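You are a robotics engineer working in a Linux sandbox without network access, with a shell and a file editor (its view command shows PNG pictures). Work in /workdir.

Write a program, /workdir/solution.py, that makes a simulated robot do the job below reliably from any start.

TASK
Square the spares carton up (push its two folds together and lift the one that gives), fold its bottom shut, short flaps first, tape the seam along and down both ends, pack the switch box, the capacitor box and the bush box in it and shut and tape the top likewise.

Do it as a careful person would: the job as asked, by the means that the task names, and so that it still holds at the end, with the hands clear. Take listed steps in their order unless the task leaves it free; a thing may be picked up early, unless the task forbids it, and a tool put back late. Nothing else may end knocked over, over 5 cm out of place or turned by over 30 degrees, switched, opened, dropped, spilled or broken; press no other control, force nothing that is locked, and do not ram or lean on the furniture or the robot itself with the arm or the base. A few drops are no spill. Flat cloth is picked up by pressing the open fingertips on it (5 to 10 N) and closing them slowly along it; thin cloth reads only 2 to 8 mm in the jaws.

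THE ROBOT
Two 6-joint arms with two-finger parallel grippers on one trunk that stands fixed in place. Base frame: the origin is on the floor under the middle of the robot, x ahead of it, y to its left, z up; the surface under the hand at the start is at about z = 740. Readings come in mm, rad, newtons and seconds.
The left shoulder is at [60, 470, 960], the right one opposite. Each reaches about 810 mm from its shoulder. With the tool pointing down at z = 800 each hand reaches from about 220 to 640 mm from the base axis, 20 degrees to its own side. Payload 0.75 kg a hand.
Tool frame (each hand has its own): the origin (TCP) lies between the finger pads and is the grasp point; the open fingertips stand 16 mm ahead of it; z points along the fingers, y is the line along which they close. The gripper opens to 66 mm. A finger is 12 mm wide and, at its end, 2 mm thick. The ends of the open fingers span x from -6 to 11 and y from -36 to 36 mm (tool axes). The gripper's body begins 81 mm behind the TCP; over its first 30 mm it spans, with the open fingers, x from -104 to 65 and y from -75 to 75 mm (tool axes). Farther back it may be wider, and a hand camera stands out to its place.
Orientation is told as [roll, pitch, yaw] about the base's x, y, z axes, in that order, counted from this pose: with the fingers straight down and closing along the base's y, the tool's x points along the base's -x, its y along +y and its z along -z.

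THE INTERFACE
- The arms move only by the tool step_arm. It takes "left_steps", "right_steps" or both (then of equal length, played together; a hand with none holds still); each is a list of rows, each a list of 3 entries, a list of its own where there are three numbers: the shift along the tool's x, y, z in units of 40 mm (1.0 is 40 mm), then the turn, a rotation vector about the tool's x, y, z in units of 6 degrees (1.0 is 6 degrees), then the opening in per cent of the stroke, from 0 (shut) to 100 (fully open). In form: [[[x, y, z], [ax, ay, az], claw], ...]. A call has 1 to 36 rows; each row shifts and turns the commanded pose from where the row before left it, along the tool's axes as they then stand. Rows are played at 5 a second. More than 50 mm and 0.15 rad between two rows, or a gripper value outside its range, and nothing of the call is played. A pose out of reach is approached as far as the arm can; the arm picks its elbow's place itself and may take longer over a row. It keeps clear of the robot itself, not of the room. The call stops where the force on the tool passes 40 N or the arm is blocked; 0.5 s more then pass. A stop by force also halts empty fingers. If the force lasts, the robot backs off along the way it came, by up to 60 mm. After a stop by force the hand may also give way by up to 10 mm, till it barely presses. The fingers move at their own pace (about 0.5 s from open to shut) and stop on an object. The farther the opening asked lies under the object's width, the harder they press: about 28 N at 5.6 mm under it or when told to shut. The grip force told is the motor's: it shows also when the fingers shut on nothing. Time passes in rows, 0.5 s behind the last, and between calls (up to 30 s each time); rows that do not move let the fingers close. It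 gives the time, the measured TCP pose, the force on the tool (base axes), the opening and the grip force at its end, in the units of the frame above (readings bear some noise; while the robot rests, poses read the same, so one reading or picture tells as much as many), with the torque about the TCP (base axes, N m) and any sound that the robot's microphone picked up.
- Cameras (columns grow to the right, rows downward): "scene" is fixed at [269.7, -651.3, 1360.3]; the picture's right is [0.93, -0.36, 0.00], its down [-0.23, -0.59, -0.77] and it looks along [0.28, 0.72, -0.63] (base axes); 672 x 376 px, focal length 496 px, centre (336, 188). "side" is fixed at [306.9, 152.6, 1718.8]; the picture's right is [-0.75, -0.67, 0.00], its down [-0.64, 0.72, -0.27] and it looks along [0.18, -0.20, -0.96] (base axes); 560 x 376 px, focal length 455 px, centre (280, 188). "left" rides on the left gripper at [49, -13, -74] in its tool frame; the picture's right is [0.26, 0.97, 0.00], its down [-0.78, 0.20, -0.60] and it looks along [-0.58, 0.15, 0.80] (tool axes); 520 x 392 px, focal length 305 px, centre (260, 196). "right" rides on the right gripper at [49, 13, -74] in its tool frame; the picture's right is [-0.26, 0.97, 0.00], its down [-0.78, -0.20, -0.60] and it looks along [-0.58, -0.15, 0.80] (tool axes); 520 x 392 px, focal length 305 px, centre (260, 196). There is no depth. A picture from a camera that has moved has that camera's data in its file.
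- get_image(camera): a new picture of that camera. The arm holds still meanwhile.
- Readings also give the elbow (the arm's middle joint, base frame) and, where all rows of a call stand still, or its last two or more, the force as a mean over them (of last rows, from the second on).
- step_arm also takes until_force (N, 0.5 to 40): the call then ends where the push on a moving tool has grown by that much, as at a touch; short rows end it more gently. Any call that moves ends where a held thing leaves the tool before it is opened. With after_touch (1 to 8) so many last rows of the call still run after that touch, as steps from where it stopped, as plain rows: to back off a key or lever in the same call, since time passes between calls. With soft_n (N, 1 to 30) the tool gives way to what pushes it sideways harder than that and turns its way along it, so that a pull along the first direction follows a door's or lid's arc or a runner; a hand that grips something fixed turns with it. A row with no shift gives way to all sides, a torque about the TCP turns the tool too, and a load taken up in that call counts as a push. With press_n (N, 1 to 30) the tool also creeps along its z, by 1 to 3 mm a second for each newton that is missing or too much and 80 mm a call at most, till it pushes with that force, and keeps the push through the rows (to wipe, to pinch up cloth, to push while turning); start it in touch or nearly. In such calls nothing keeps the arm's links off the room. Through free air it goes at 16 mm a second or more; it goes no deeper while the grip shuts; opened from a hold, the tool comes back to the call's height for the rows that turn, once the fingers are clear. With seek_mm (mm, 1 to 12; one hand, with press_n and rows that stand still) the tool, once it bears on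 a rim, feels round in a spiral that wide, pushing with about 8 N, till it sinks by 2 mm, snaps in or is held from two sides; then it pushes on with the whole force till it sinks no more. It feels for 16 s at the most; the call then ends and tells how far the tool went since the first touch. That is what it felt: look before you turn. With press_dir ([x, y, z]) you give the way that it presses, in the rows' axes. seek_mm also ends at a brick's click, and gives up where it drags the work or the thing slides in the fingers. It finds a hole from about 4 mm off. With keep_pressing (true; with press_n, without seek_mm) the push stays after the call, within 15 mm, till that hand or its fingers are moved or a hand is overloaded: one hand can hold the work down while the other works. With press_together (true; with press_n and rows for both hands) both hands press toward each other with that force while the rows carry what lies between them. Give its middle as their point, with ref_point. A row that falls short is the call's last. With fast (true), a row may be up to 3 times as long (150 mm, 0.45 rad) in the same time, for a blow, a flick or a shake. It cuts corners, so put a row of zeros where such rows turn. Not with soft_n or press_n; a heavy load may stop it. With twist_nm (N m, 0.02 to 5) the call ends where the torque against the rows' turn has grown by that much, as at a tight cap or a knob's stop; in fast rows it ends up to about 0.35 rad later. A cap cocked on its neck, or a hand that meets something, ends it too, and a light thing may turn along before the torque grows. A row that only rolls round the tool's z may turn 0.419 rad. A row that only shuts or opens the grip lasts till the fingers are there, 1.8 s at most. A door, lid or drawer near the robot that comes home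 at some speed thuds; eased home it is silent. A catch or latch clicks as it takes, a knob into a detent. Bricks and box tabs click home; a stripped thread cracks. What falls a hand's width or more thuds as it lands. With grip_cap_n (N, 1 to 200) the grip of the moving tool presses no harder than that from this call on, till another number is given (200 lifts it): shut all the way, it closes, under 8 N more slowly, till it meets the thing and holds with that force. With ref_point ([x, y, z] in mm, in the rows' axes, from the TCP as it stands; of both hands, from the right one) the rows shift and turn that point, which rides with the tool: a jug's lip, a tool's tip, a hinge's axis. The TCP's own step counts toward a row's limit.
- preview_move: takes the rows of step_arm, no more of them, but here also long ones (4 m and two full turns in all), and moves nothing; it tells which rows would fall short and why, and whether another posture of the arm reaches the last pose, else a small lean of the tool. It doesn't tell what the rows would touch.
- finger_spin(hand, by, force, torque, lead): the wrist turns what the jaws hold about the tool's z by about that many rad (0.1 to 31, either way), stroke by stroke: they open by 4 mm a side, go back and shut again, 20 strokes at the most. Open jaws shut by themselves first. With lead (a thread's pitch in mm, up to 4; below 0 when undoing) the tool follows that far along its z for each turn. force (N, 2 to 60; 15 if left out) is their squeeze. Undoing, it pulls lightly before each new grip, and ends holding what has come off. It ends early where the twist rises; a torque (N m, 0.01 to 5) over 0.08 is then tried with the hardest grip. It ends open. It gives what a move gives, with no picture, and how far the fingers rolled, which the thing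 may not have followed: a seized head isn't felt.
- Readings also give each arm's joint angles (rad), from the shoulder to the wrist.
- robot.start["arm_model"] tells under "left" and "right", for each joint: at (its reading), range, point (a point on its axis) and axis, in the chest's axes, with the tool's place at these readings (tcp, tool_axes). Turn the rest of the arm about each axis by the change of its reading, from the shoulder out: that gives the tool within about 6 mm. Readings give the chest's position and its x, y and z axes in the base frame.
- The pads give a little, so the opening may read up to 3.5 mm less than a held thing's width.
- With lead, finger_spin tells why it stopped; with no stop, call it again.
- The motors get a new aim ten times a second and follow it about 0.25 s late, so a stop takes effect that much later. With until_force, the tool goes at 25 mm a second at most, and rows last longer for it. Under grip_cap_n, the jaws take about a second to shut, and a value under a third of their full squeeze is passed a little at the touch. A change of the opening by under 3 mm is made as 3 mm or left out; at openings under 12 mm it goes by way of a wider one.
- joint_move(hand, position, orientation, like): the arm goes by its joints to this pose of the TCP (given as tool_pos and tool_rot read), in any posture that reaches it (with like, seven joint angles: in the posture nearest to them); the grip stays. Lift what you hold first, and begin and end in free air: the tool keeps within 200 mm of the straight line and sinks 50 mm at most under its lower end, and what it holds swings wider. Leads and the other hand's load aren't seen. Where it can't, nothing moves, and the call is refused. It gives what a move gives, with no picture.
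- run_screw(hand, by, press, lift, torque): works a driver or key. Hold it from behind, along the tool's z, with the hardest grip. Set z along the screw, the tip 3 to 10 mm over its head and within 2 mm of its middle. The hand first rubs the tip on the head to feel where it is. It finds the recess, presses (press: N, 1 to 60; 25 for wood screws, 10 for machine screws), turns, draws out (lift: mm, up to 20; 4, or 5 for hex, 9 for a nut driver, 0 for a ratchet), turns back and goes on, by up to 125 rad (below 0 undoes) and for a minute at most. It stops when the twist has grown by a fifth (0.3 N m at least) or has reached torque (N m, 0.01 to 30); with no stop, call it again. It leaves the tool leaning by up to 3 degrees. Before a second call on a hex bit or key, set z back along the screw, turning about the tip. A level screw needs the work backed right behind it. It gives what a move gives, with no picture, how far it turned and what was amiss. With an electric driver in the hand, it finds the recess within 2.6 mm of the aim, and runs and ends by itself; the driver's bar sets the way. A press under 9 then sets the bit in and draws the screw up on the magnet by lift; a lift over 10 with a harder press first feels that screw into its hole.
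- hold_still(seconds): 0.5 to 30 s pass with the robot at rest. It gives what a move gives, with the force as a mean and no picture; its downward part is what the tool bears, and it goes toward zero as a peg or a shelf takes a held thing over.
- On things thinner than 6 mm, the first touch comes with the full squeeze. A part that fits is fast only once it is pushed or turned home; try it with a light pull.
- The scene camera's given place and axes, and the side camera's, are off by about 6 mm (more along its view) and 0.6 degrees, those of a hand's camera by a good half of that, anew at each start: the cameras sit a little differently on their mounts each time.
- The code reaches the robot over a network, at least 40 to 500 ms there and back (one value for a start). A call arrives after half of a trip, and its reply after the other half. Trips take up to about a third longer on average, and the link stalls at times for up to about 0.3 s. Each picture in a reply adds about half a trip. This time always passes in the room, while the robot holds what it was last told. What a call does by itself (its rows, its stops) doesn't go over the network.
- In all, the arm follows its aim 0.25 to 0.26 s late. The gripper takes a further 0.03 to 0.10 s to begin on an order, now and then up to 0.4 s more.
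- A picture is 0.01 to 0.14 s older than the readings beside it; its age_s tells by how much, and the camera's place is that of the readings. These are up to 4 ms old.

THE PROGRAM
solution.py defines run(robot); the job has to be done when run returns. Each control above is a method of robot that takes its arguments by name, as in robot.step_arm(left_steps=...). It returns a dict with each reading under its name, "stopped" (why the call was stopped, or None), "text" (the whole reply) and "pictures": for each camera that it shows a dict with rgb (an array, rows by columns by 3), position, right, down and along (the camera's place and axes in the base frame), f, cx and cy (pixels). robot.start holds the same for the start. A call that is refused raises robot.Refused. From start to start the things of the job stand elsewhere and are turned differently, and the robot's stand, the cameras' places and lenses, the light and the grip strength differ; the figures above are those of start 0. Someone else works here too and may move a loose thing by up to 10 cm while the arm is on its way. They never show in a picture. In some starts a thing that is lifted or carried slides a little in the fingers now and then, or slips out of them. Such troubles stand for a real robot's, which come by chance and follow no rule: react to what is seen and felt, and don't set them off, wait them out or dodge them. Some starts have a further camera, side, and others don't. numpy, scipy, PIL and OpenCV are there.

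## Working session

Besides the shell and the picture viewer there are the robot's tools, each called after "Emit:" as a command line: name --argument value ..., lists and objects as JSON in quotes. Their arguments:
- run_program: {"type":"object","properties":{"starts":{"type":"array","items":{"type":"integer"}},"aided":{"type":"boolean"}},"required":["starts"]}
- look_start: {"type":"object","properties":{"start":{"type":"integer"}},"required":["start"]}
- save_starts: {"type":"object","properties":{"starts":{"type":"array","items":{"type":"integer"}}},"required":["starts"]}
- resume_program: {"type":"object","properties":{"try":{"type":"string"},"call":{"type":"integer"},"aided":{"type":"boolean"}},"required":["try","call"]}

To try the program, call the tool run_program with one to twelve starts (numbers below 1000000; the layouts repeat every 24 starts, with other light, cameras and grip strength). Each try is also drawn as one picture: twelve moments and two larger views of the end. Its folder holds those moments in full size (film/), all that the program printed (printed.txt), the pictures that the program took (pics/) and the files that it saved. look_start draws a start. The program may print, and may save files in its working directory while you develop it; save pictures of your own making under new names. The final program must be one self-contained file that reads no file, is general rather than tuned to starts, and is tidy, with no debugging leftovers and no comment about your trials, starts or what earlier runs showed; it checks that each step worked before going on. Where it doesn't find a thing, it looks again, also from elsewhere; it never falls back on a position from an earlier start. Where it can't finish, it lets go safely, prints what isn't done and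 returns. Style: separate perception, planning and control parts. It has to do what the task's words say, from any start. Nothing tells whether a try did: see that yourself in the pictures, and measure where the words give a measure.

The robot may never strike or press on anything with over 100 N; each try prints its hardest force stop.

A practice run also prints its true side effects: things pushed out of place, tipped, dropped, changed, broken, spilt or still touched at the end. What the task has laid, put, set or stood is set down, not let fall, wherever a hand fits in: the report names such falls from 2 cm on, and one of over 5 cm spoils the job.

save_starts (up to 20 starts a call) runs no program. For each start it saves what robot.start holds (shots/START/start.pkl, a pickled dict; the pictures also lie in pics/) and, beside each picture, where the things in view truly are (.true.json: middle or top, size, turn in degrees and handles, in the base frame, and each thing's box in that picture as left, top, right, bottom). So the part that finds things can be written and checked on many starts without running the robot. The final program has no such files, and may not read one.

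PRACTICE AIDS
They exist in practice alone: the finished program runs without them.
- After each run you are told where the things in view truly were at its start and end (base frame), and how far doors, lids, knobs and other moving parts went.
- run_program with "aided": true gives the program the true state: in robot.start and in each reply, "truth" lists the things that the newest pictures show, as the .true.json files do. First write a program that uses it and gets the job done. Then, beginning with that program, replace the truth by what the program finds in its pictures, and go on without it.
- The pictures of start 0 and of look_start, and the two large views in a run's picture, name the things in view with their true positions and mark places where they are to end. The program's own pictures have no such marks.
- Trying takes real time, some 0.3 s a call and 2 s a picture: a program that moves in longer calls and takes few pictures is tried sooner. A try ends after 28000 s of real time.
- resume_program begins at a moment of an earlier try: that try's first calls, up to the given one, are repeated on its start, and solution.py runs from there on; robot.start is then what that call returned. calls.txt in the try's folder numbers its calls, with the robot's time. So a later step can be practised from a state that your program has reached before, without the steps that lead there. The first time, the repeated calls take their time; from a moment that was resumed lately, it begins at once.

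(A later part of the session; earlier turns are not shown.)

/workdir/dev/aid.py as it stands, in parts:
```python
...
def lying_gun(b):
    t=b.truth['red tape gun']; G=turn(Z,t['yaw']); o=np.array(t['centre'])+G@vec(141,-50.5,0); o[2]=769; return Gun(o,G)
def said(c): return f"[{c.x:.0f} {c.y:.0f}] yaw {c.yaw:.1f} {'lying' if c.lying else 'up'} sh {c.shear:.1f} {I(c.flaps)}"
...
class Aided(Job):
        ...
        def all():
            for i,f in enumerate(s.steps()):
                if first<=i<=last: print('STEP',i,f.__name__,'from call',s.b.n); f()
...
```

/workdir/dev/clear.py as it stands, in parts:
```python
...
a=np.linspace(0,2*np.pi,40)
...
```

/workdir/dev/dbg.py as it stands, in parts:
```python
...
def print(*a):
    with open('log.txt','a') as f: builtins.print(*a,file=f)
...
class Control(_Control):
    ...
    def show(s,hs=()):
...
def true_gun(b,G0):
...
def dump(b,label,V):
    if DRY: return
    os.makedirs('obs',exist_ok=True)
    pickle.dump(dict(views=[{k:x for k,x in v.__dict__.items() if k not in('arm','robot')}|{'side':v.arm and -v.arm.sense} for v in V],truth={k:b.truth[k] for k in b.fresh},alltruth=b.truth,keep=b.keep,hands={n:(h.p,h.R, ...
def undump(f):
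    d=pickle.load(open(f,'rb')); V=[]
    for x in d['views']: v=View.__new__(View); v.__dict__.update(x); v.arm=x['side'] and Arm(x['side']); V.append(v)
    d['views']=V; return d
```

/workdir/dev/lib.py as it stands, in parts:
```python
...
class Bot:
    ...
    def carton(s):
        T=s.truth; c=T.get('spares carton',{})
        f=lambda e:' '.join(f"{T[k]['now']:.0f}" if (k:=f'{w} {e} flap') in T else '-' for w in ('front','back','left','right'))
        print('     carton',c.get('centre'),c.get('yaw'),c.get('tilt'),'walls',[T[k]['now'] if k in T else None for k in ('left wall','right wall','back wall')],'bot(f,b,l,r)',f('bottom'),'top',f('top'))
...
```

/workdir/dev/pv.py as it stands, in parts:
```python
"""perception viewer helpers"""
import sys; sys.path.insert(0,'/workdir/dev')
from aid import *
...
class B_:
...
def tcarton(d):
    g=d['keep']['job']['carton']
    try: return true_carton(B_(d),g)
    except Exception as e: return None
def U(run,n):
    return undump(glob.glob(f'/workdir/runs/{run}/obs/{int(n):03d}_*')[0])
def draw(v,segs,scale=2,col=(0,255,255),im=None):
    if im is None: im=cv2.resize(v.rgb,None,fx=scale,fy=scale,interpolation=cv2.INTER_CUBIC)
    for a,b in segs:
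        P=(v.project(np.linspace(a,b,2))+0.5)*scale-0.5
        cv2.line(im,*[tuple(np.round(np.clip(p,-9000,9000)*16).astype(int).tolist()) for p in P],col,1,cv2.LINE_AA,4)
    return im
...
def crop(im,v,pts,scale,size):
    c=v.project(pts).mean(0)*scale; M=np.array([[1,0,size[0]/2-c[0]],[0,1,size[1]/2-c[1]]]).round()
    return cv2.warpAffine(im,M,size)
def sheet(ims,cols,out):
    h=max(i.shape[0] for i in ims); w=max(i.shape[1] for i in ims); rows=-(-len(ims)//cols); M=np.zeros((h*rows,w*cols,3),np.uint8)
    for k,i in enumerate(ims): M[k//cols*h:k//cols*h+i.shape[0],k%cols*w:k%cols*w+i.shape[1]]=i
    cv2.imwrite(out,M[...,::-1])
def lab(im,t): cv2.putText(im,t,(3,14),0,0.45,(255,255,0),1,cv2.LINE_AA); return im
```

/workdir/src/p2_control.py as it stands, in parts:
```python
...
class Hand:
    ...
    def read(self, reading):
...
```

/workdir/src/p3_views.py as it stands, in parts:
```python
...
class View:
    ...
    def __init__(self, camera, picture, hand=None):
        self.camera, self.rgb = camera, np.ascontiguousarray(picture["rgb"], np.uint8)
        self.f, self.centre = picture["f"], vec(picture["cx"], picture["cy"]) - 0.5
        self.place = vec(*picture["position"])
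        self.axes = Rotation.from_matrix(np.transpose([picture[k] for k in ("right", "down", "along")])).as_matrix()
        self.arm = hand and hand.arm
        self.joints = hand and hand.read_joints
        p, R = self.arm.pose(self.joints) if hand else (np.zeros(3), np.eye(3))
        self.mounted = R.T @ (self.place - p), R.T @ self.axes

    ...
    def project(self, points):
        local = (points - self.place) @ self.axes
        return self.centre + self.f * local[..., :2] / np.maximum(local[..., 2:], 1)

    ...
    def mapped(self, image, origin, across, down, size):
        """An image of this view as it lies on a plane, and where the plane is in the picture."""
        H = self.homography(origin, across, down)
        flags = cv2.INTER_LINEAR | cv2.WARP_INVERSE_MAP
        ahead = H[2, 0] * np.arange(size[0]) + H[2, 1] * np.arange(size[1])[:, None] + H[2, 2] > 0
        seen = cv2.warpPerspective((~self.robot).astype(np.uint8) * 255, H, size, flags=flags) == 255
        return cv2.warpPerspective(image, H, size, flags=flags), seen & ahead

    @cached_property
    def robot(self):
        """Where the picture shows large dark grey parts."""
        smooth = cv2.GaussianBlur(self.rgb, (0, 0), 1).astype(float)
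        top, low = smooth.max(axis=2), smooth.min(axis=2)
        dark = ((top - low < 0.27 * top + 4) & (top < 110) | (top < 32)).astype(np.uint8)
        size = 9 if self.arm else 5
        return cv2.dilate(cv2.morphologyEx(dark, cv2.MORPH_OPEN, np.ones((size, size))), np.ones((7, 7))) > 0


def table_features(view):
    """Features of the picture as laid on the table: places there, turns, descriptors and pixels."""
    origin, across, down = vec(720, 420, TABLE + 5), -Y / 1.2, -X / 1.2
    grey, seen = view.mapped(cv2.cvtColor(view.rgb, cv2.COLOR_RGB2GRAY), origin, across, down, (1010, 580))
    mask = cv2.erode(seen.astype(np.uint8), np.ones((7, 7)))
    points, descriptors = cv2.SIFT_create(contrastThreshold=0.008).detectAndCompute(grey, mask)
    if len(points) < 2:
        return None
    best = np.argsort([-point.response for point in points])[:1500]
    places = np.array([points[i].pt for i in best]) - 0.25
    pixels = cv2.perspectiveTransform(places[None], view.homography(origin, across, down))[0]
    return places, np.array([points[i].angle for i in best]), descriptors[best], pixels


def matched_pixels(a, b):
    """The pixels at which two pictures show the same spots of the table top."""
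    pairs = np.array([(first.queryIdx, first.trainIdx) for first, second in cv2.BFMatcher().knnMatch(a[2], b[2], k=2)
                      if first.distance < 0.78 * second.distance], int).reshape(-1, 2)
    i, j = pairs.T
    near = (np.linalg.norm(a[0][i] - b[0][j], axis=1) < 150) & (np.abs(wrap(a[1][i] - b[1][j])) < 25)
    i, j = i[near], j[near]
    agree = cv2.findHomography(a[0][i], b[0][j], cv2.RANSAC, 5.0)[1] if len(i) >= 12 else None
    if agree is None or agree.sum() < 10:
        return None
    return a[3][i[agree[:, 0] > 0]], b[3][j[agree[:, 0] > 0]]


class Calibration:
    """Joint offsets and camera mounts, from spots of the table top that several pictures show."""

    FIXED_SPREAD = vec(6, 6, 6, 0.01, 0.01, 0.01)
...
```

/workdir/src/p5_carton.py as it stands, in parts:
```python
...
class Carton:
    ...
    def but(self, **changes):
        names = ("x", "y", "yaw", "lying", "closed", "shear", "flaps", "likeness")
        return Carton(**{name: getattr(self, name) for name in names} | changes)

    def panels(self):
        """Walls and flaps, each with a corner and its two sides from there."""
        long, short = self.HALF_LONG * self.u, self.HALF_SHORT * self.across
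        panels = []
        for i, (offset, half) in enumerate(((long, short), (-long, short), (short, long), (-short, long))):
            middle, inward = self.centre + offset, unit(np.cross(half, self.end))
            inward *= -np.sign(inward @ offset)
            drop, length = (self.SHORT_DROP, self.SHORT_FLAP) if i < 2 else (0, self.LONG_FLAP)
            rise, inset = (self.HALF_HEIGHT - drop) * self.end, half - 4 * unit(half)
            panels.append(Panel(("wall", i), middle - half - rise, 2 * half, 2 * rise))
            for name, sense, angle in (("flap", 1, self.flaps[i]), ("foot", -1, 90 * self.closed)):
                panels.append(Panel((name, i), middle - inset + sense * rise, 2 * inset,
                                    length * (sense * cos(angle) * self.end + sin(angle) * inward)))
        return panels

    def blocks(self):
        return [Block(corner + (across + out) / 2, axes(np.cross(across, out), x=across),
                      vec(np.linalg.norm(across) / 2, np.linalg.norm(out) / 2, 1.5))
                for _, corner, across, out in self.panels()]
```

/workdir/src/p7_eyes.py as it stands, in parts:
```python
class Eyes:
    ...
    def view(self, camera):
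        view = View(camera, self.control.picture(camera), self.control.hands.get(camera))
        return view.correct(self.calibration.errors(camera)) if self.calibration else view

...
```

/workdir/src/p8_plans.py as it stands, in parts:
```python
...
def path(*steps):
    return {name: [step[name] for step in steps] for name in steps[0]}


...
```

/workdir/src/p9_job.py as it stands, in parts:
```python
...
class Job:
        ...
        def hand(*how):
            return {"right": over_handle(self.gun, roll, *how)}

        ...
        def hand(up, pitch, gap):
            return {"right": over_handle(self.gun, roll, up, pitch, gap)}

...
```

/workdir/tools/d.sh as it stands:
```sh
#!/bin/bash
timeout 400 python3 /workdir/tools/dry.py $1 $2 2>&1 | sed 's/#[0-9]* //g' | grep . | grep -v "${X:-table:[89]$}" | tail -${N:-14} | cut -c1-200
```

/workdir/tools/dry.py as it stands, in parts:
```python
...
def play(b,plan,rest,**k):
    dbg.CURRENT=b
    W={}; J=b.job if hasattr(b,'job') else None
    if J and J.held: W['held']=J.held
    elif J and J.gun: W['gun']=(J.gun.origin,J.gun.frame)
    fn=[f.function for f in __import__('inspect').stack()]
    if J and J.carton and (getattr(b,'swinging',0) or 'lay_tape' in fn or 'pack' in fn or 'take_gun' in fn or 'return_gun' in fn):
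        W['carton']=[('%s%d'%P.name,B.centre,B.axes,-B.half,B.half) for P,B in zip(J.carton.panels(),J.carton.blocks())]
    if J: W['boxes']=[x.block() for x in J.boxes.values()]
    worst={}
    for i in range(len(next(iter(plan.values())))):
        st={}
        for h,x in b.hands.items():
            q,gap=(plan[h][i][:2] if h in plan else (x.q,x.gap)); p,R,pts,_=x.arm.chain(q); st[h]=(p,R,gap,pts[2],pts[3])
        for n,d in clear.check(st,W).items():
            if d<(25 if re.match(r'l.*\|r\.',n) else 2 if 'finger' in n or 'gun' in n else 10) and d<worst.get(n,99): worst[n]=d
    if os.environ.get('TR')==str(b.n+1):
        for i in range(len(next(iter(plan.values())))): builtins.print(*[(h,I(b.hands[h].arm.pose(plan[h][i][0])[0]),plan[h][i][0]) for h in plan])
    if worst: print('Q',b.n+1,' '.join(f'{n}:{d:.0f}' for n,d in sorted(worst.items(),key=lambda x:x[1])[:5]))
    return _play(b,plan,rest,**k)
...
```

View /workdir/view/a.png

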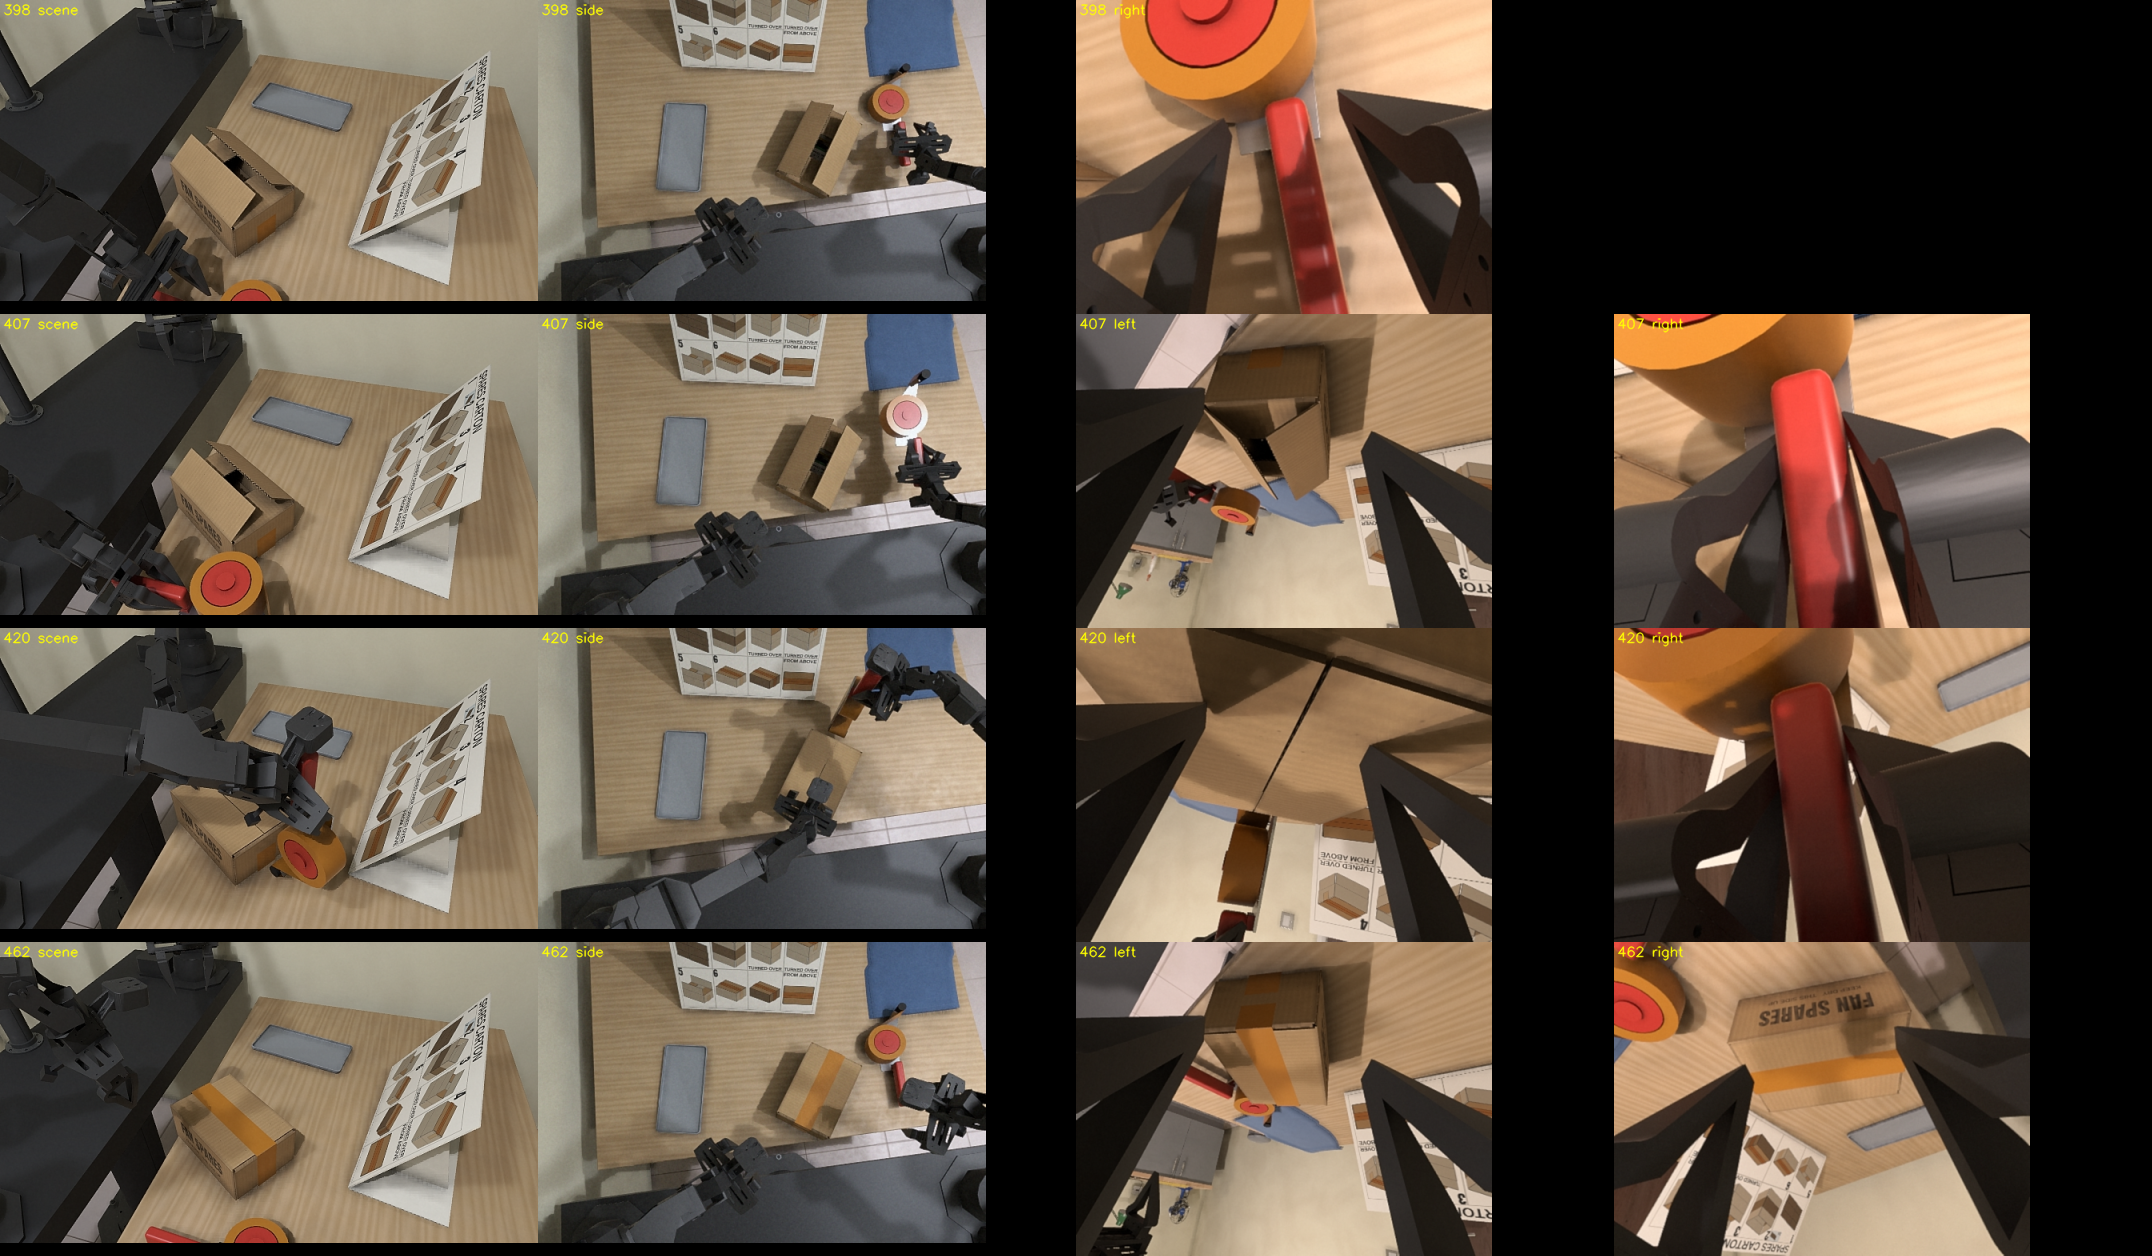

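```bash
cd /workdir; python3 - <<'E'
import re
s=open('src/p3_views.py').read()
s=s.replace('''

def table_features(view):''','''
    @cached_property
    def edges(self):
        """For each of twelve directions, how surely an edge runs that way through each pixel (0 to 1)."""
        image, (x, y) = np.log(self.rgb.astype(np.float32) + 14), np.meshgrid(*[np.arange(-7.0, 8)] * 2)
        energy = []
        for angle in range(0, 180, 15):
            along, across = x * cos(angle) + y * sin(angle), y * cos(angle) - x * sin(angle)
            kernel = across * np.exp(-along ** 2 / 15 - across ** 2 / 1.8)
            energy.append((cv2.filter2D(image, -1, kernel / (kernel * across).sum()) ** 2).mean(axis=2))
        return np.array(energy) / (cv2.dilate(np.max(energy, axis=0), np.ones((5, 5))) + 0.014 ** 2)

    def evidence(self, slack):
        """By how much the edges, seen within about `slack` mm, stand out from those around."""
        if slack not in self.slacks:
            width = max(0.6, slack * self.f / (280 if self.arm else 880))
            self.slacks[slack] = np.array([
                np.hypot(width, 0.8) * (cv2.GaussianBlur(image, (0, 0), width)
                                        - cv2.GaussianBlur(image, (0, 0), 2.5 * width + 4)) * ~self.robot
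                for image in self.edges], np.float32)
        return self.slacks[slack]

    def support(self, points, tangents, slack):
        """The evidence for edges through these points (of any leading shape) along the tangents."""
        pixels = self.project(points)
        run = self.project(points + tangents) - pixels
        direction = np.round(np.arctan2(run[..., 1], run[..., 0]) * 12 / np.pi) % 12
        return ndimage.map_coordinates(self.evidence(slack), (direction, pixels[..., 1], pixels[..., 0]), order=1)

    def shows(self, points):
        return ndimage.map_coordinates(~self.robot, self.project(points).T[::-1], order=0)


def outline(segments, spacing):
    """Points along straight edges, and the edges' directions there."""
    starts, runs = np.swapaxes(segments, 0, 1)
    lengths = np.linalg.norm(runs, axis=1)
    counts = np.maximum(np.round(lengths / spacing), 1).astype(int)
    which = np.repeat(np.arange(len(counts)), counts)
    shares = (np.arange(len(which)) - (np.cumsum(counts) - counts)[which] + 0.5) / counts[which]
    return starts[which] + shares[:, None] * runs[which], (runs / lengths[:, None])[which]


def unhidden(points, eye, faces):
    """Which points are seen from `eye` past the faces, each given by a corner and its two sides."""
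    corners, across, out = np.swapaxes(faces, 0, 1)
    inverse = np.linalg.inv(np.stack([across, out, np.cross(across, out)], axis=2))
    start = np.einsum("fij,nfj->nfi", inverse, points[:, None] - corners)
    step = np.einsum("fij,nj->nfi", inverse, (eye - points) / np.linalg.norm(eye - points, axis=1)[:, None])
    distance = -start[..., 2] / (step[..., 2] + 1e-15)
    hit = start[..., :2] + distance[..., None] * step[..., :2]
    return ~((distance > 4) & (np.abs(hit - 0.5) < 0.5).all(axis=2)).any(axis=1)


def agreement(thing, views, slack):
    """The summed evidence for the thing's visible edges."""
    return sum(view.support(*thing.edges(view.place), slack).sum() for view in views)


def likeness(thing, views):
    """The mean evidence for the edges that the pictures should show."""
    shown = sum(view.shows(thing.edges(view.place)[0]).sum() for view in views)
    return agreement(thing, views, 1) / (shown + 10)


def refined(make, values, steps, views, slacks):
    """Varies the values from which a thing is made until its edges agree best with the pictures."""
    values = np.array(values, float)
    for slack in slacks:
        best, moves = agreement(make(values), views, slack), 0.6 * slack * np.diag(steps)[np.array(steps) > 0]
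        for _ in range(8):
            before = best
            for move in moves:
                low, high = (agreement(make(values + sense * move), views, slack) for sense in (-1, 1))
                share = np.clip((high - low) / max(4 * best - 2 * low - 2 * high, 1e-6), -2, 2)
                best, share = max((best, 0), (low, -1), (high, 1),
                                  (agreement(make(values + share * move), views, slack), share))
                values += share * move
            if best - before < 0.004 * abs(best):
                break
    return values


def table_features(view):''',1)
s=s.replace("        self.arm = hand and hand.arm\n","        self.arm, self.slacks = hand and hand.arm, {}\n")
open('src/p3_views.py','w').write(s)
s=open('dev/dbg.py').read()
s=s.replace("if k not in('arm','robot')","if k not in('arm','robot','edges','slacks','hsv')").replace("v.arm=x['side'] and Arm(x['side']);","v.arm=x['side'] and Arm(x['side']); v.slacks={};")
open('dev/dbg.py','w').write(s)
s=open('src/p5_carton.py').read()
s=s.replace('''    def panels(self):''','''    @cached_property
    def panels(self):''').replace("in self.panels()]","in self.panels]")
s+='''
    @cached_property
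    def wires(self):
        """Points on the edges, their directions there, and the faces that may hide them."""
        segments = []
        for (part, i), corner, across, out in self.panels:
            if part == "wall":
                segments += [(corner, across)] * self.closed + [(corner + out, across)] * (abs(self.flaps[i]) > 25)
                segments += [(corner, out), (corner + across, out)] * (i < 2)
            elif part == "flap" or not self.closed:
                segments += [(corner, out), (corner + across, out), (corner + out, across)]
        return *outline(np.array(segments), 12), np.array([panel[1:] for panel in self.panels])

    def edges(self, eye):
        points, tangents, faces = self.wires
        seen = unhidden(points, eye, faces)
        return points[seen], tangents[seen]
'''
open('src/p5_carton.py','w').write(s)
s=open('tools/dry.py').read().replace("J.carton.panels()","J.carton.panels"); open('tools/dry.py','w').write(s)
E
cat > /tmp/a.py <<'E'
import sys; sys.path.insert(0,'/workdir/dev')
from pv import *
ims=[]
for run,n in [('067_start9',64),('067_start9',116),('070_start9',294)]:
    d=U(run,n); c=tcarton(d); t=time.time(); [v.edges for v in d['views']]; t1=time.time(); print(n,said(c),likeness(c,d['views']),t1-t,time.time()-t1)
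    t=time.time(); [agreement(c.but(),d['views'],1) for i in range(20)]; print((time.time()-t)/20)
    for v in d['views']:
        im=cv2.resize(np.repeat((np.clip(v.evidence(1).max(0),0,1)*255).astype(np.uint8)[...,None],3,2),None,fx=1.5,fy=1.5)
        for p in (v.project(c.edges(v.place)[0])+0.5)*1.5-0.5: cv2.circle(im,tuple(np.round(np.clip(p,-999,999)).astype(int).tolist()),1,(255,0,0),-1)
        ims.append(lab(crop(im,v,c.centre[None],1.5,(500,440)),f'{n} {v.camera}'))
sheet(ims,4,'/workdir/view/a.png')
E
python3 /tmp/a.py
```

```text
64 [441 -85] yaw 0.6 lying sh 33.8 [0 0 0 0] 0.16325840497770644 1.3662714958190918 0.2520427703857422
0.002207636833190918
116 [366 -11] yaw 14.6 up sh 88.8 [80 80 0 1] 0.2045457421279535 1.3064618110656738 0.23914384841918945
0.002444303035736084
294 [363 -15] yaw 12.6 up sh 90.2 [-54 -53 -52 -52] 0.22019313325817952 1.3161649703979492 0.21524691581726074
0.002369821071624756
```

View /workdir/view/a.png

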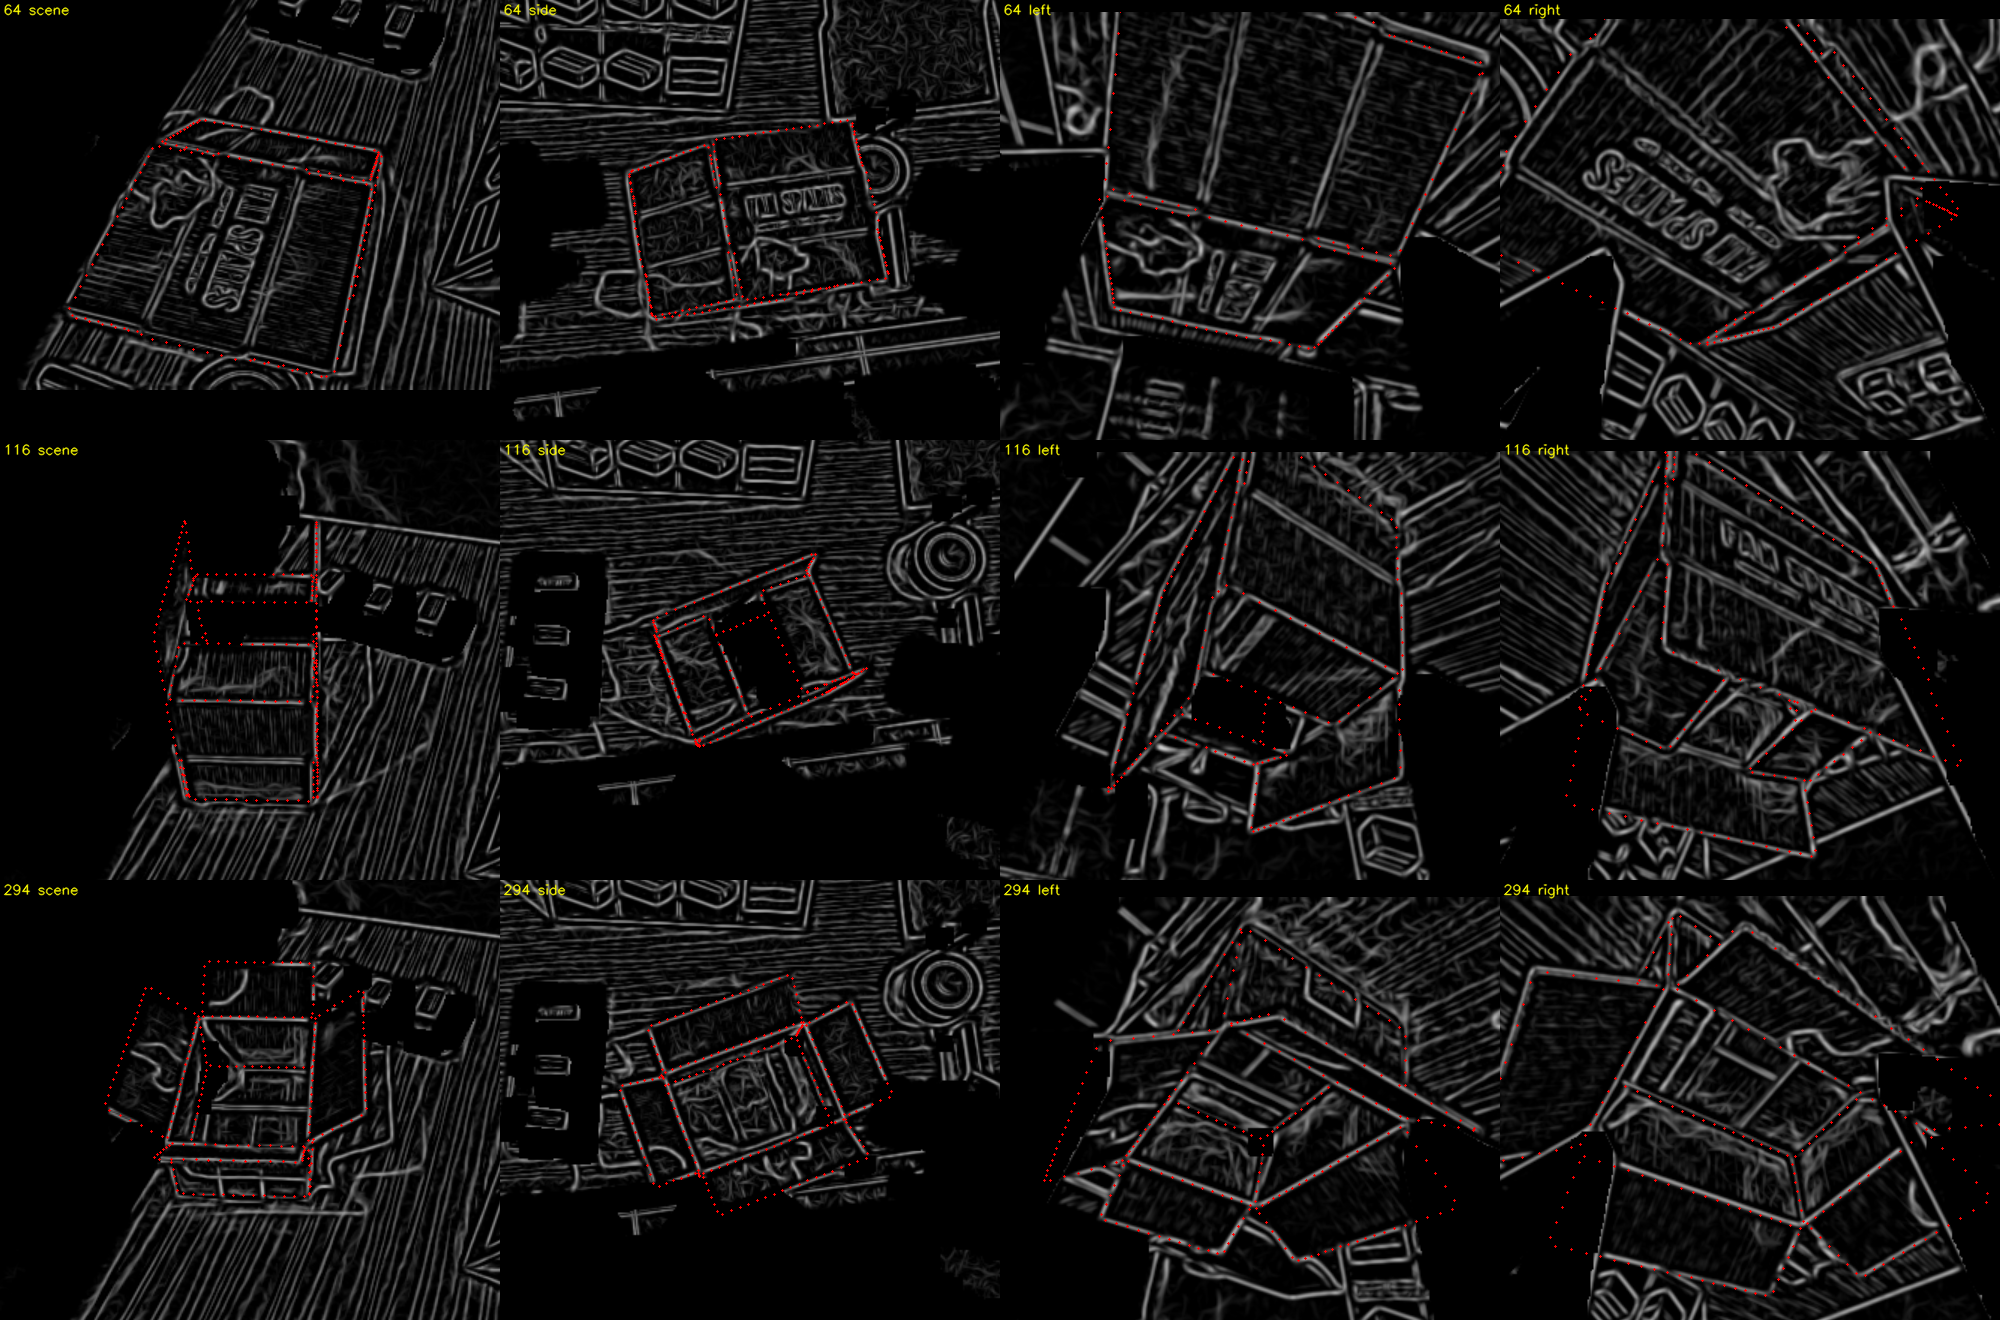

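```bash
cd /workdir; python3 - <<'E'
s=open('src/p5_carton.py').read()
s=s.replace('''                segments += [(corner, across)] * self.closed + [(corner + out, across)] * (abs(self.flaps[i]) > 25)
                segments += [(corner, out), (corner + across, out)] * (i < 2)
''','''                segments += [(corner, across), (corner + out, across)] + [(corner, out), (corner + across, out)] * (i < 2)
''')
open('src/p5_carton.py','w').write(s)
E
export OMP_NUM_THREADS=1 OPENBLAS_NUM_THREADS=1; NO=side python3 dev/tcarton.py '_(opened|lying|standing|shorts|longs|slid|taped|laid|spread|full)' 067_start9 070_start9 067_start14
```

```text
067_start9/064_opened            [441 -85] yaw 0.6 lying sh 33.8 [0 0 0 0]    e -0.9  1.1 y-0.3 s 0.4 [0 0 0 0]        L0.22 1.6s
067_start9/082_lying             [438 -96] yaw -0.4 lying sh 88.0 [0 0 0 0]   e -0.4  1.8 y 0.1 s 0.3 [0 0 0 0]        L0.23 1.7s
067_start9/100_standing          [364 -12] yaw 13.6 up sh 89.2 [-1 1 0 1]     e -0.3 -0.5 y-0.3 s 0.7 [0 2 -1 1]       L0.25 2.0s
067_start9/106_cfold_shorts      [364 -12] yaw 13.6 up sh 89.2 [-1 1 0 1]     e  0.9 -2.1 y 0.4 s 0.3 [-2 0 -1 2]      L0.20 2.0s
067_start9/116_shorts            [366 -11] yaw 14.6 up sh 88.8 [80 80 0 1]    e -0.8 -0.7 y-0.8 s 0.2 [1 0 -1 1]       L0.28 2.0s
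067_start9/122_cfold_longs       [366 -11] yaw 14.6 up sh 88.8 [80 80 0 1]    e -0.7 -0.8 y-0.4 s-0.2 [2 0 0 2]        L0.31 1.9s
067_start9/136_longs             [371 -6] yaw 18.6 up sh 91.1 [88 88 53 53]   e -0.2 -1.1 y-0.7 s 0.1 [1 0 0 1]        L0.30 2.1s
067_start9/151_slid              [388 -108] yaw 55.6 up sh 89.9 [87 87 52 52] e -0.8 -0.4 y-0.6 s-0.3 [-130 -1 1 0]    L0.27 2.0s
067_start9/216_taped             [357 169] yaw 55.6 up sh 89.8 [90 90 90 90]  e  5.3  4.0 y-1.7 s 1.6 [-38 5 -11 -13]  L0.16 2.5s
070_start9/220_taped             [389 -107] yaw 55.6 up sh 89.8 [90 90 90 90] e -0.4 -1.3 y-0.6 s-0.5 [-133 -1 -100 -127] L0.14 2.2s
070_start9/235_slid              [415 -26] yaw -0.4 up sh 89.8 [90 90 90 90]  e -0.9 -0.8 y-0.1 s 0.1 [-8 1 -104 -141] L0.16 2.0s
070_start9/252_laid              [455 -24] yaw 1.6 lying sh 89.8 [0 0 0 0]    e -0.7 -0.2 y-0.5 s 0.0 [0 0 0 0]        L0.21 1.0s
070_start9/270_standing          [366 -17] yaw 13.6 up sh 90.2 [1 -1 0 1]     e -0.5 -0.5 y-0.5 s 0.0 [0 -1 0 0]       L0.24 1.6s
070_start9/294_spread            [363 -15] yaw 12.6 up sh 90.2 [-54 -53 -52 - e -0.1 -0.7 y-0.4 s 0.0 [0 0 0 1]        L0.30 1.6s
070_start9/342_full              [363 -15] yaw 12.6 up sh 90.2 [-54 -53 -52 - e -0.2 -0.4 y-0.4 s 0.0 [0 0 0 1]        L0.31 1.5s
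070_start9/348_cfold_shorts      [363 -15] yaw 12.6 up sh 90.2 [-54 -53 -52 - e  0.0 -1.3 y-0.4 s 0.0 [-2 0 0 0]       L0.39 1.4s
070_start9/358_shorts            [364 -16] yaw 13.6 up sh 90.2 [80 81 -52 -52 e  0.1 -0.4 y-0.9 s 0.0 [1 1 0 1]        L0.34 1.4s
070_start9/364_cfold_longs       [364 -16] yaw 13.6 up sh 90.2 [80 81 -52 -52 e  0.0 -0.5 y-0.6 s 0.0 [3 1 0 -1]       L0.40 1.4s
070_start9/378_longs             [363 -16] yaw 18.6 up sh 90.1 [87 87 51 51]  e -0.4 -0.6 y-0.5 s 0.0 [2 1 1 1]        L0.28 1.4s
070_start9/393_slid              [388 -108] yaw 55.6 up sh 90.1 [87 87 51 51] e -1.1  0.1 y-0.8 s 0.0 [-130 0 1 1]     L0.27 1.5s
070_start9/462_taped             [390 -109] yaw 55.6 up sh 90.1 [90 90 90 90] e -1.0 -0.8 y-1.2 s 0.0 [-134 -5 -100 -126] L0.13 1.5s
067_start14/064_opened           [439 -85] yaw 1.2 lying sh 33.9 [0 0 0 0]    e -0.6  1.0 y-0.2 s 0.9 [0 0 0 0]        L0.23 1.4s
067_start14/082_lying            [433 -97] yaw -0.8 lying sh 89.8 [0 0 0 0]   e -0.8  1.4 y 0.3 s-0.3 [0 0 0 0]        L0.24 1.6s
067_start14/100_standing         [367 -15] yaw 15.2 up sh 88.1 [0 -1 0 0]     e -1.2 -0.6 y 0.1 s-0.6 [0 0 0 0]        L0.27 2.2s
067_start14/106_cfold_shorts     [367 -15] yaw 15.2 up sh 88.1 [0 -1 0 0]     e -0.8  0.8 y 0.1 s-1.1 [1 0 1 1]        L0.24 2.1s
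067_start14/116_shorts           [368 -14] yaw 15.2 up sh 88.1 [80 80 0 0]    e -1.4 -0.0 y-0.2 s-0.2 [0 0 0 0]        L0.28 1.8s
067_start14/122_cfold_longs      [368 -14] yaw 15.2 up sh 88.1 [80 80 0 0]    e -1.4  0.8 y 0.7 s-1.2 [0 -1 0 -1]      L0.28 2.0s
067_start14/137_longs            [371 -11] yaw 18.2 up sh 92.3 [89 89 53 53]  e -1.1 -0.1 y-0.4 s-0.4 [-1 -1 1 0]      L0.29 2.0s
067_start14/152_slid             [388 -109] yaw 54.2 up sh 89.9 [87 87 52 52] e -0.8  0.3 y 0.6 s 0.5 [-135 -3 1 0]    L0.31 2.0s
```

```bash
cd /workdir; python3 - <<'E'
s=open('src/p3_views.py').read()
a=s.index("def likeness("); b=s.index("def placings(")
s=s[:a]+'''def shown(thing, views):
    return sum(view.shows(thing.edges(view.place)[0]).sum() for view in views)


def likeness(thing, views):
    """The mean evidence for the edges that the pictures should show."""
    return agreement(thing, views, 1.5) / (shown(thing, views) + 10)


def merit(thing, views, slack):
    """Compares shapes that differ: an edge that should be seen and isn't counts against one."""
    return agreement(thing, views, slack) - 0.11 * shown(thing, views)


'''+s[b:]
open('src/p3_views.py','w').write(s)
s=open('src/p5_carton.py').read()
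s=s.replace('''key=lambda option: agreement(option, views, 3.5))
        return best if agreement(best, views, 3.5) > agreement(self, views, 3.5) + 1.5 else self''','''key=lambda option: merit(option, views, 3.5))
        if os.environ.get('V'): builtins.print(i,best.flaps[i],round(merit(best, views, 3.5) - merit(self, views, 3.5),1),I([merit(o,views,3.5)-merit(self, views, 3.5) for o in options]))
        return best if merit(best, views, 3.5) > merit(self, views, 3.5) + 2 else self''').replace("key=lambda carton: agreement(carton, views, 3.5))","key=lambda carton: merit(carton, views, 3.5))")
open('src/p5_carton.py','w').write(s)
E
export OMP_NUM_THREADS=1 OPENBLAS_NUM_THREADS=1; V=1 NO=side python3 dev/tcarton.py '_(shorts|slid|taped)' 070_start9 | cut -c1-170
```

```text
070_start9/220_taped             [389 -107] yaw 55.6 up sh 89.8 [90 90 90 90] e -0.6 -0.9 y-0.5 s-0.2 [-7 -5 4 -21]    L0.21 3.8s
070_start9/235_slid              [415 -26] yaw -0.4 up sh 89.8 [90 90 90 90]  e -0.9 -1.0 y-0.3 s 0.6 [-6 -5 5 -25]    L0.19 3.5s
070_start9/348_cfold_shorts      [363 -15] yaw 12.6 up sh 90.2 [-54 -53 -52 - e  0.0 -1.3 y-0.4 s 0.0 [-2 0 0 0]       L0.39 2.5s
070_start9/358_shorts            [364 -16] yaw 13.6 up sh 90.2 [80 81 -52 -52 e  0.1 -0.4 y-0.9 s 0.0 [1 1 0 1]        L0.34 2.5s
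070_start9/393_slid              [388 -108] yaw 55.6 up sh 90.1 [87 87 51 51] e -1.1  0.0 y-0.8 s 0.0 [0 0 2 1]        L0.28 2.6s
2 99 13.2 [-1 -1 -1 -1 0 1 -1 -1 0 2 6 2 3 2 2 -1 3 -2 -1 0 -1 -3 0 -5 5 11 3 0 7 13]
3 63 11.2 [-6 -2 2 4 5 3 0 1 -5 -4 -5 1 -4 -4 4 -1 -5 2 -1 -4 -4 -2 1 11 6 4 1 0 -2 4]
0 93 0.5 [-15 -13 -5 -1 -2 -5 -1 -2 -6 -6 -5 -2 0 -1 -8 -10 -10 -11 -10 -8 -8 -1 -8 -12 -10 -6 -1 0 0 0]
1 87 0.9 [-17 -14 -12 -11 -11 -12 -7 -11 -11 -5 -4 -7 -8 -6 -5 -5 -7 -9 -6 -7 -12 -12 -8 -6 -7 -3 1 1 0 0]
2 -51 -0.5 [-22 -22 -18 -7 -1 -13 -19 -20 -19 -16 -18 -19 -11 -14 -17 -18 -18 -18 -16 -17 -17 -17 -17 -17 -17 -17 -16 -15 -13 -13]
3 -51 0.0 [-1 -2 -2 -1 0 -2 -5 -6 -5 -4 -3 -3 -4 -5 -4 -3 -4 -7 -7 -8 -6 -5 -5 -5 -5 -5 -6 -5 -4 -4]
0 -57 1.1 [-12 -11 -8 1 -5 -7 -8 -8 -8 -7 -6 -5 -9 -11 -11 -11 -11 -11 -10 -8 -10 -10 -11 -12 -12 -12 -11 -11 -11 -11]
1 -51 -3.2 [-15 -14 -14 -9 -3 -13 -12 -13 -13 -12 -13 -10 -11 -12 -12 -11 -11 -11 -10 -10 -10 -10 -10 -10 -11 -11 -12 -11 -10 -10]
2 51 -0.3 [-46 -48 -49 -49 -47 -45 -43 -43 -46 -48 -44 -37 -41 -42 -44 -44 -41 -40 -34 -37 -31 0 -17 -26 -25 -28 -24 -30 -32 -31]
3 51 -0.6 [-52 -49 -41 -40 -43 -37 -28 -35 -35 -30 -32 -32 -31 -33 -38 -36 -28 -28 -29 -24 -14 -1 -13 -26 -31 -25 -20 -27 -29 -28]
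0 -45 0.8 [-10 -10 -10 -7 -6 1 -2 -10 -11 -13 -14 -15 -16 -14 -15 -16 -15 -15 -15 -13 -15 -16 -15 -13 -13 -12 -7 0 -2 -3]
1 87 -0.0 [-7 -8 -11 -14 -14 -12 -12 -7 -9 -8 -11 -14 -15 -15 -13 -16 -16 -16 -15 -16 -16 -15 -14 -12 -10 -9 -5 0 -2 -4]
2 99 7.7 [-12 -10 -10 -11 -10 -11 -11 -11 -10 -11 -5 0 -7 -9 -10 -10 -11 -12 -10 -9 -10 -6 -7 -10 -4 4 1 -2 3 8]
3 69 5.4 [-22 -20 -10 -12 -11 -5 0 -7 -8 -3 -4 -9 -10 -10 -3 0 -11 -13 -12 -8 -10 -15 -12 -5 5 -2 -8 -2 2 1]
0 81 1.0 [-8 -9 -8 -5 -7 0 -6 -4 -3 -4 -4 -6 -7 -7 -7 -7 -4 -8 -9 -9 -7 -7 -9 -8 -9 -3 1 0 0 1]
1 87 1.2 [-12 -8 -8 -6 -7 -8 -8 -5 -9 -9 -7 -8 -9 -5 -4 -4 -2 1 -9 -11 -13 -14 -11 -2 -7 -8 -3 1 -1 0]
2 -51 -0.1 [-32 -28 -20 -7 0 -12 -20 -23 -24 -24 -21 -18 -15 -26 -36 -38 -38 -37 -37 -37 -28 -24 -34 -40 -40 -38 -32 -28 -20 -24]
3 -51 -0.2 [-20 -19 -17 -11 0 -24 -37 -38 -27 -40 -42 -49 -50 -56 -61 -65 -64 -65 -69 -72 -72 -71 -71 -70 -66 -63 -56 -51 -41 -43]
0 81 -0.9 [-32 -33 -35 -36 -31 -28 -36 -36 -36 -36 -36 -34 -37 -38 -39 -39 -39 -40 -40 -39 -37 -38 -42 -42 -37 -27 -1 -16 -26 -34]
1 81 -0.9 [-37 -36 -37 -37 -37 -32 -28 -26 -25 -27 -24 -23 -26 -24 -21 -26 -27 -28 -29 -27 -22 -21 -21 -19 -19 -14 -1 -9 -19 -25]
2 99 10.4 [-5 -7 -8 -7 -5 -3 -2 -3 -5 -6 0 5 -1 -3 -5 0 1 0 4 -3 -3 1 2 4 1 10 6 -1 4 10]
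3 69 11.7 [-18 -15 -6 -4 -8 -5 3 1 -3 -1 1 0 -6 -8 -3 5 0 -6 -9 -8 -7 -9 -7 1 12 6 -4 -3 -1 4]
0 -45 4.0 [-5 -4 -4 -1 -3 4 -2 -2 -4 -6 -5 -9 -9 -8 -10 -10 -7 -12 -11 -10 -9 -13 -12 -12 -11 -7 -2 1 -1 0]
1 87 0.4 [-5 -6 -9 -11 -11 -11 -9 -6 -5 -8 -7 -8 -9 -9 -10 -11 -10 -6 -9 -10 -8 -8 -10 -7 -8 -8 -3 0 0 -1]
070_start9/462_taped             [390 -109] yaw 55.6 up sh 90.1 [90 90 90 90] e -1.6 -0.4 y-0.8 s 0.0 [-137 -6 4 -20]  L0.17 2.5s
```

```bash
cd /workdir; cat > /tmp/a.py <<'E'
import sys; sys.path.insert(0,'/workdir/dev')
from pv import *
def circ(c,r,z): 
    P=[vec(c[0]+r*cos(a),c[1]+r*sin(a),z) for a in range(0,361,10)]; return list(zip(P,P[1:]))[::2]
S=circ((-105,60),54,24)+circ((-105,60),54,-24)+circ((-105,60),37,26)+circ((0,0),12,24)+circ((0,0),12,-24)
for y in (22.5,44.5):
    for z in (-17,17): S.append((vec(-294,y,z),vec(-174,y,z)))
for x in (-294,-174): S.append((vec(x,22.5,17),vec(x,44.5,17)))
ims=[]
for run,n,cam,sc in [('070_start9',398,'right',1.9),('070_start9',393,'right',4),('070_start9',407,'right',1.9),('070_start9',420,'left',3.5)]:
    d=U(run,n); b=B_(d); b.fresh|={'red tape gun'}
    if n<400: g=lying_gun(b)
    else: p,R,_=d['hands']['right']; g=Gun(*true_gun(b,R@d['keep']['job']['held'].frame))
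    v=[v for v in d['views'] if v.camera==cam][0]
    im=draw(v,[(g.at(a),g.at(b)) for a,b in S],sc)
    if sc>2: im=crop(im,v,g.at(vec(-120,40,0))[None],sc,(988,745))
    ims.append(lab(im,f'{n} {v.camera}'))
sheet(ims,2,'/workdir/view/a.png')
E
python3 /tmp/a.py
```

```text
(no output)
```

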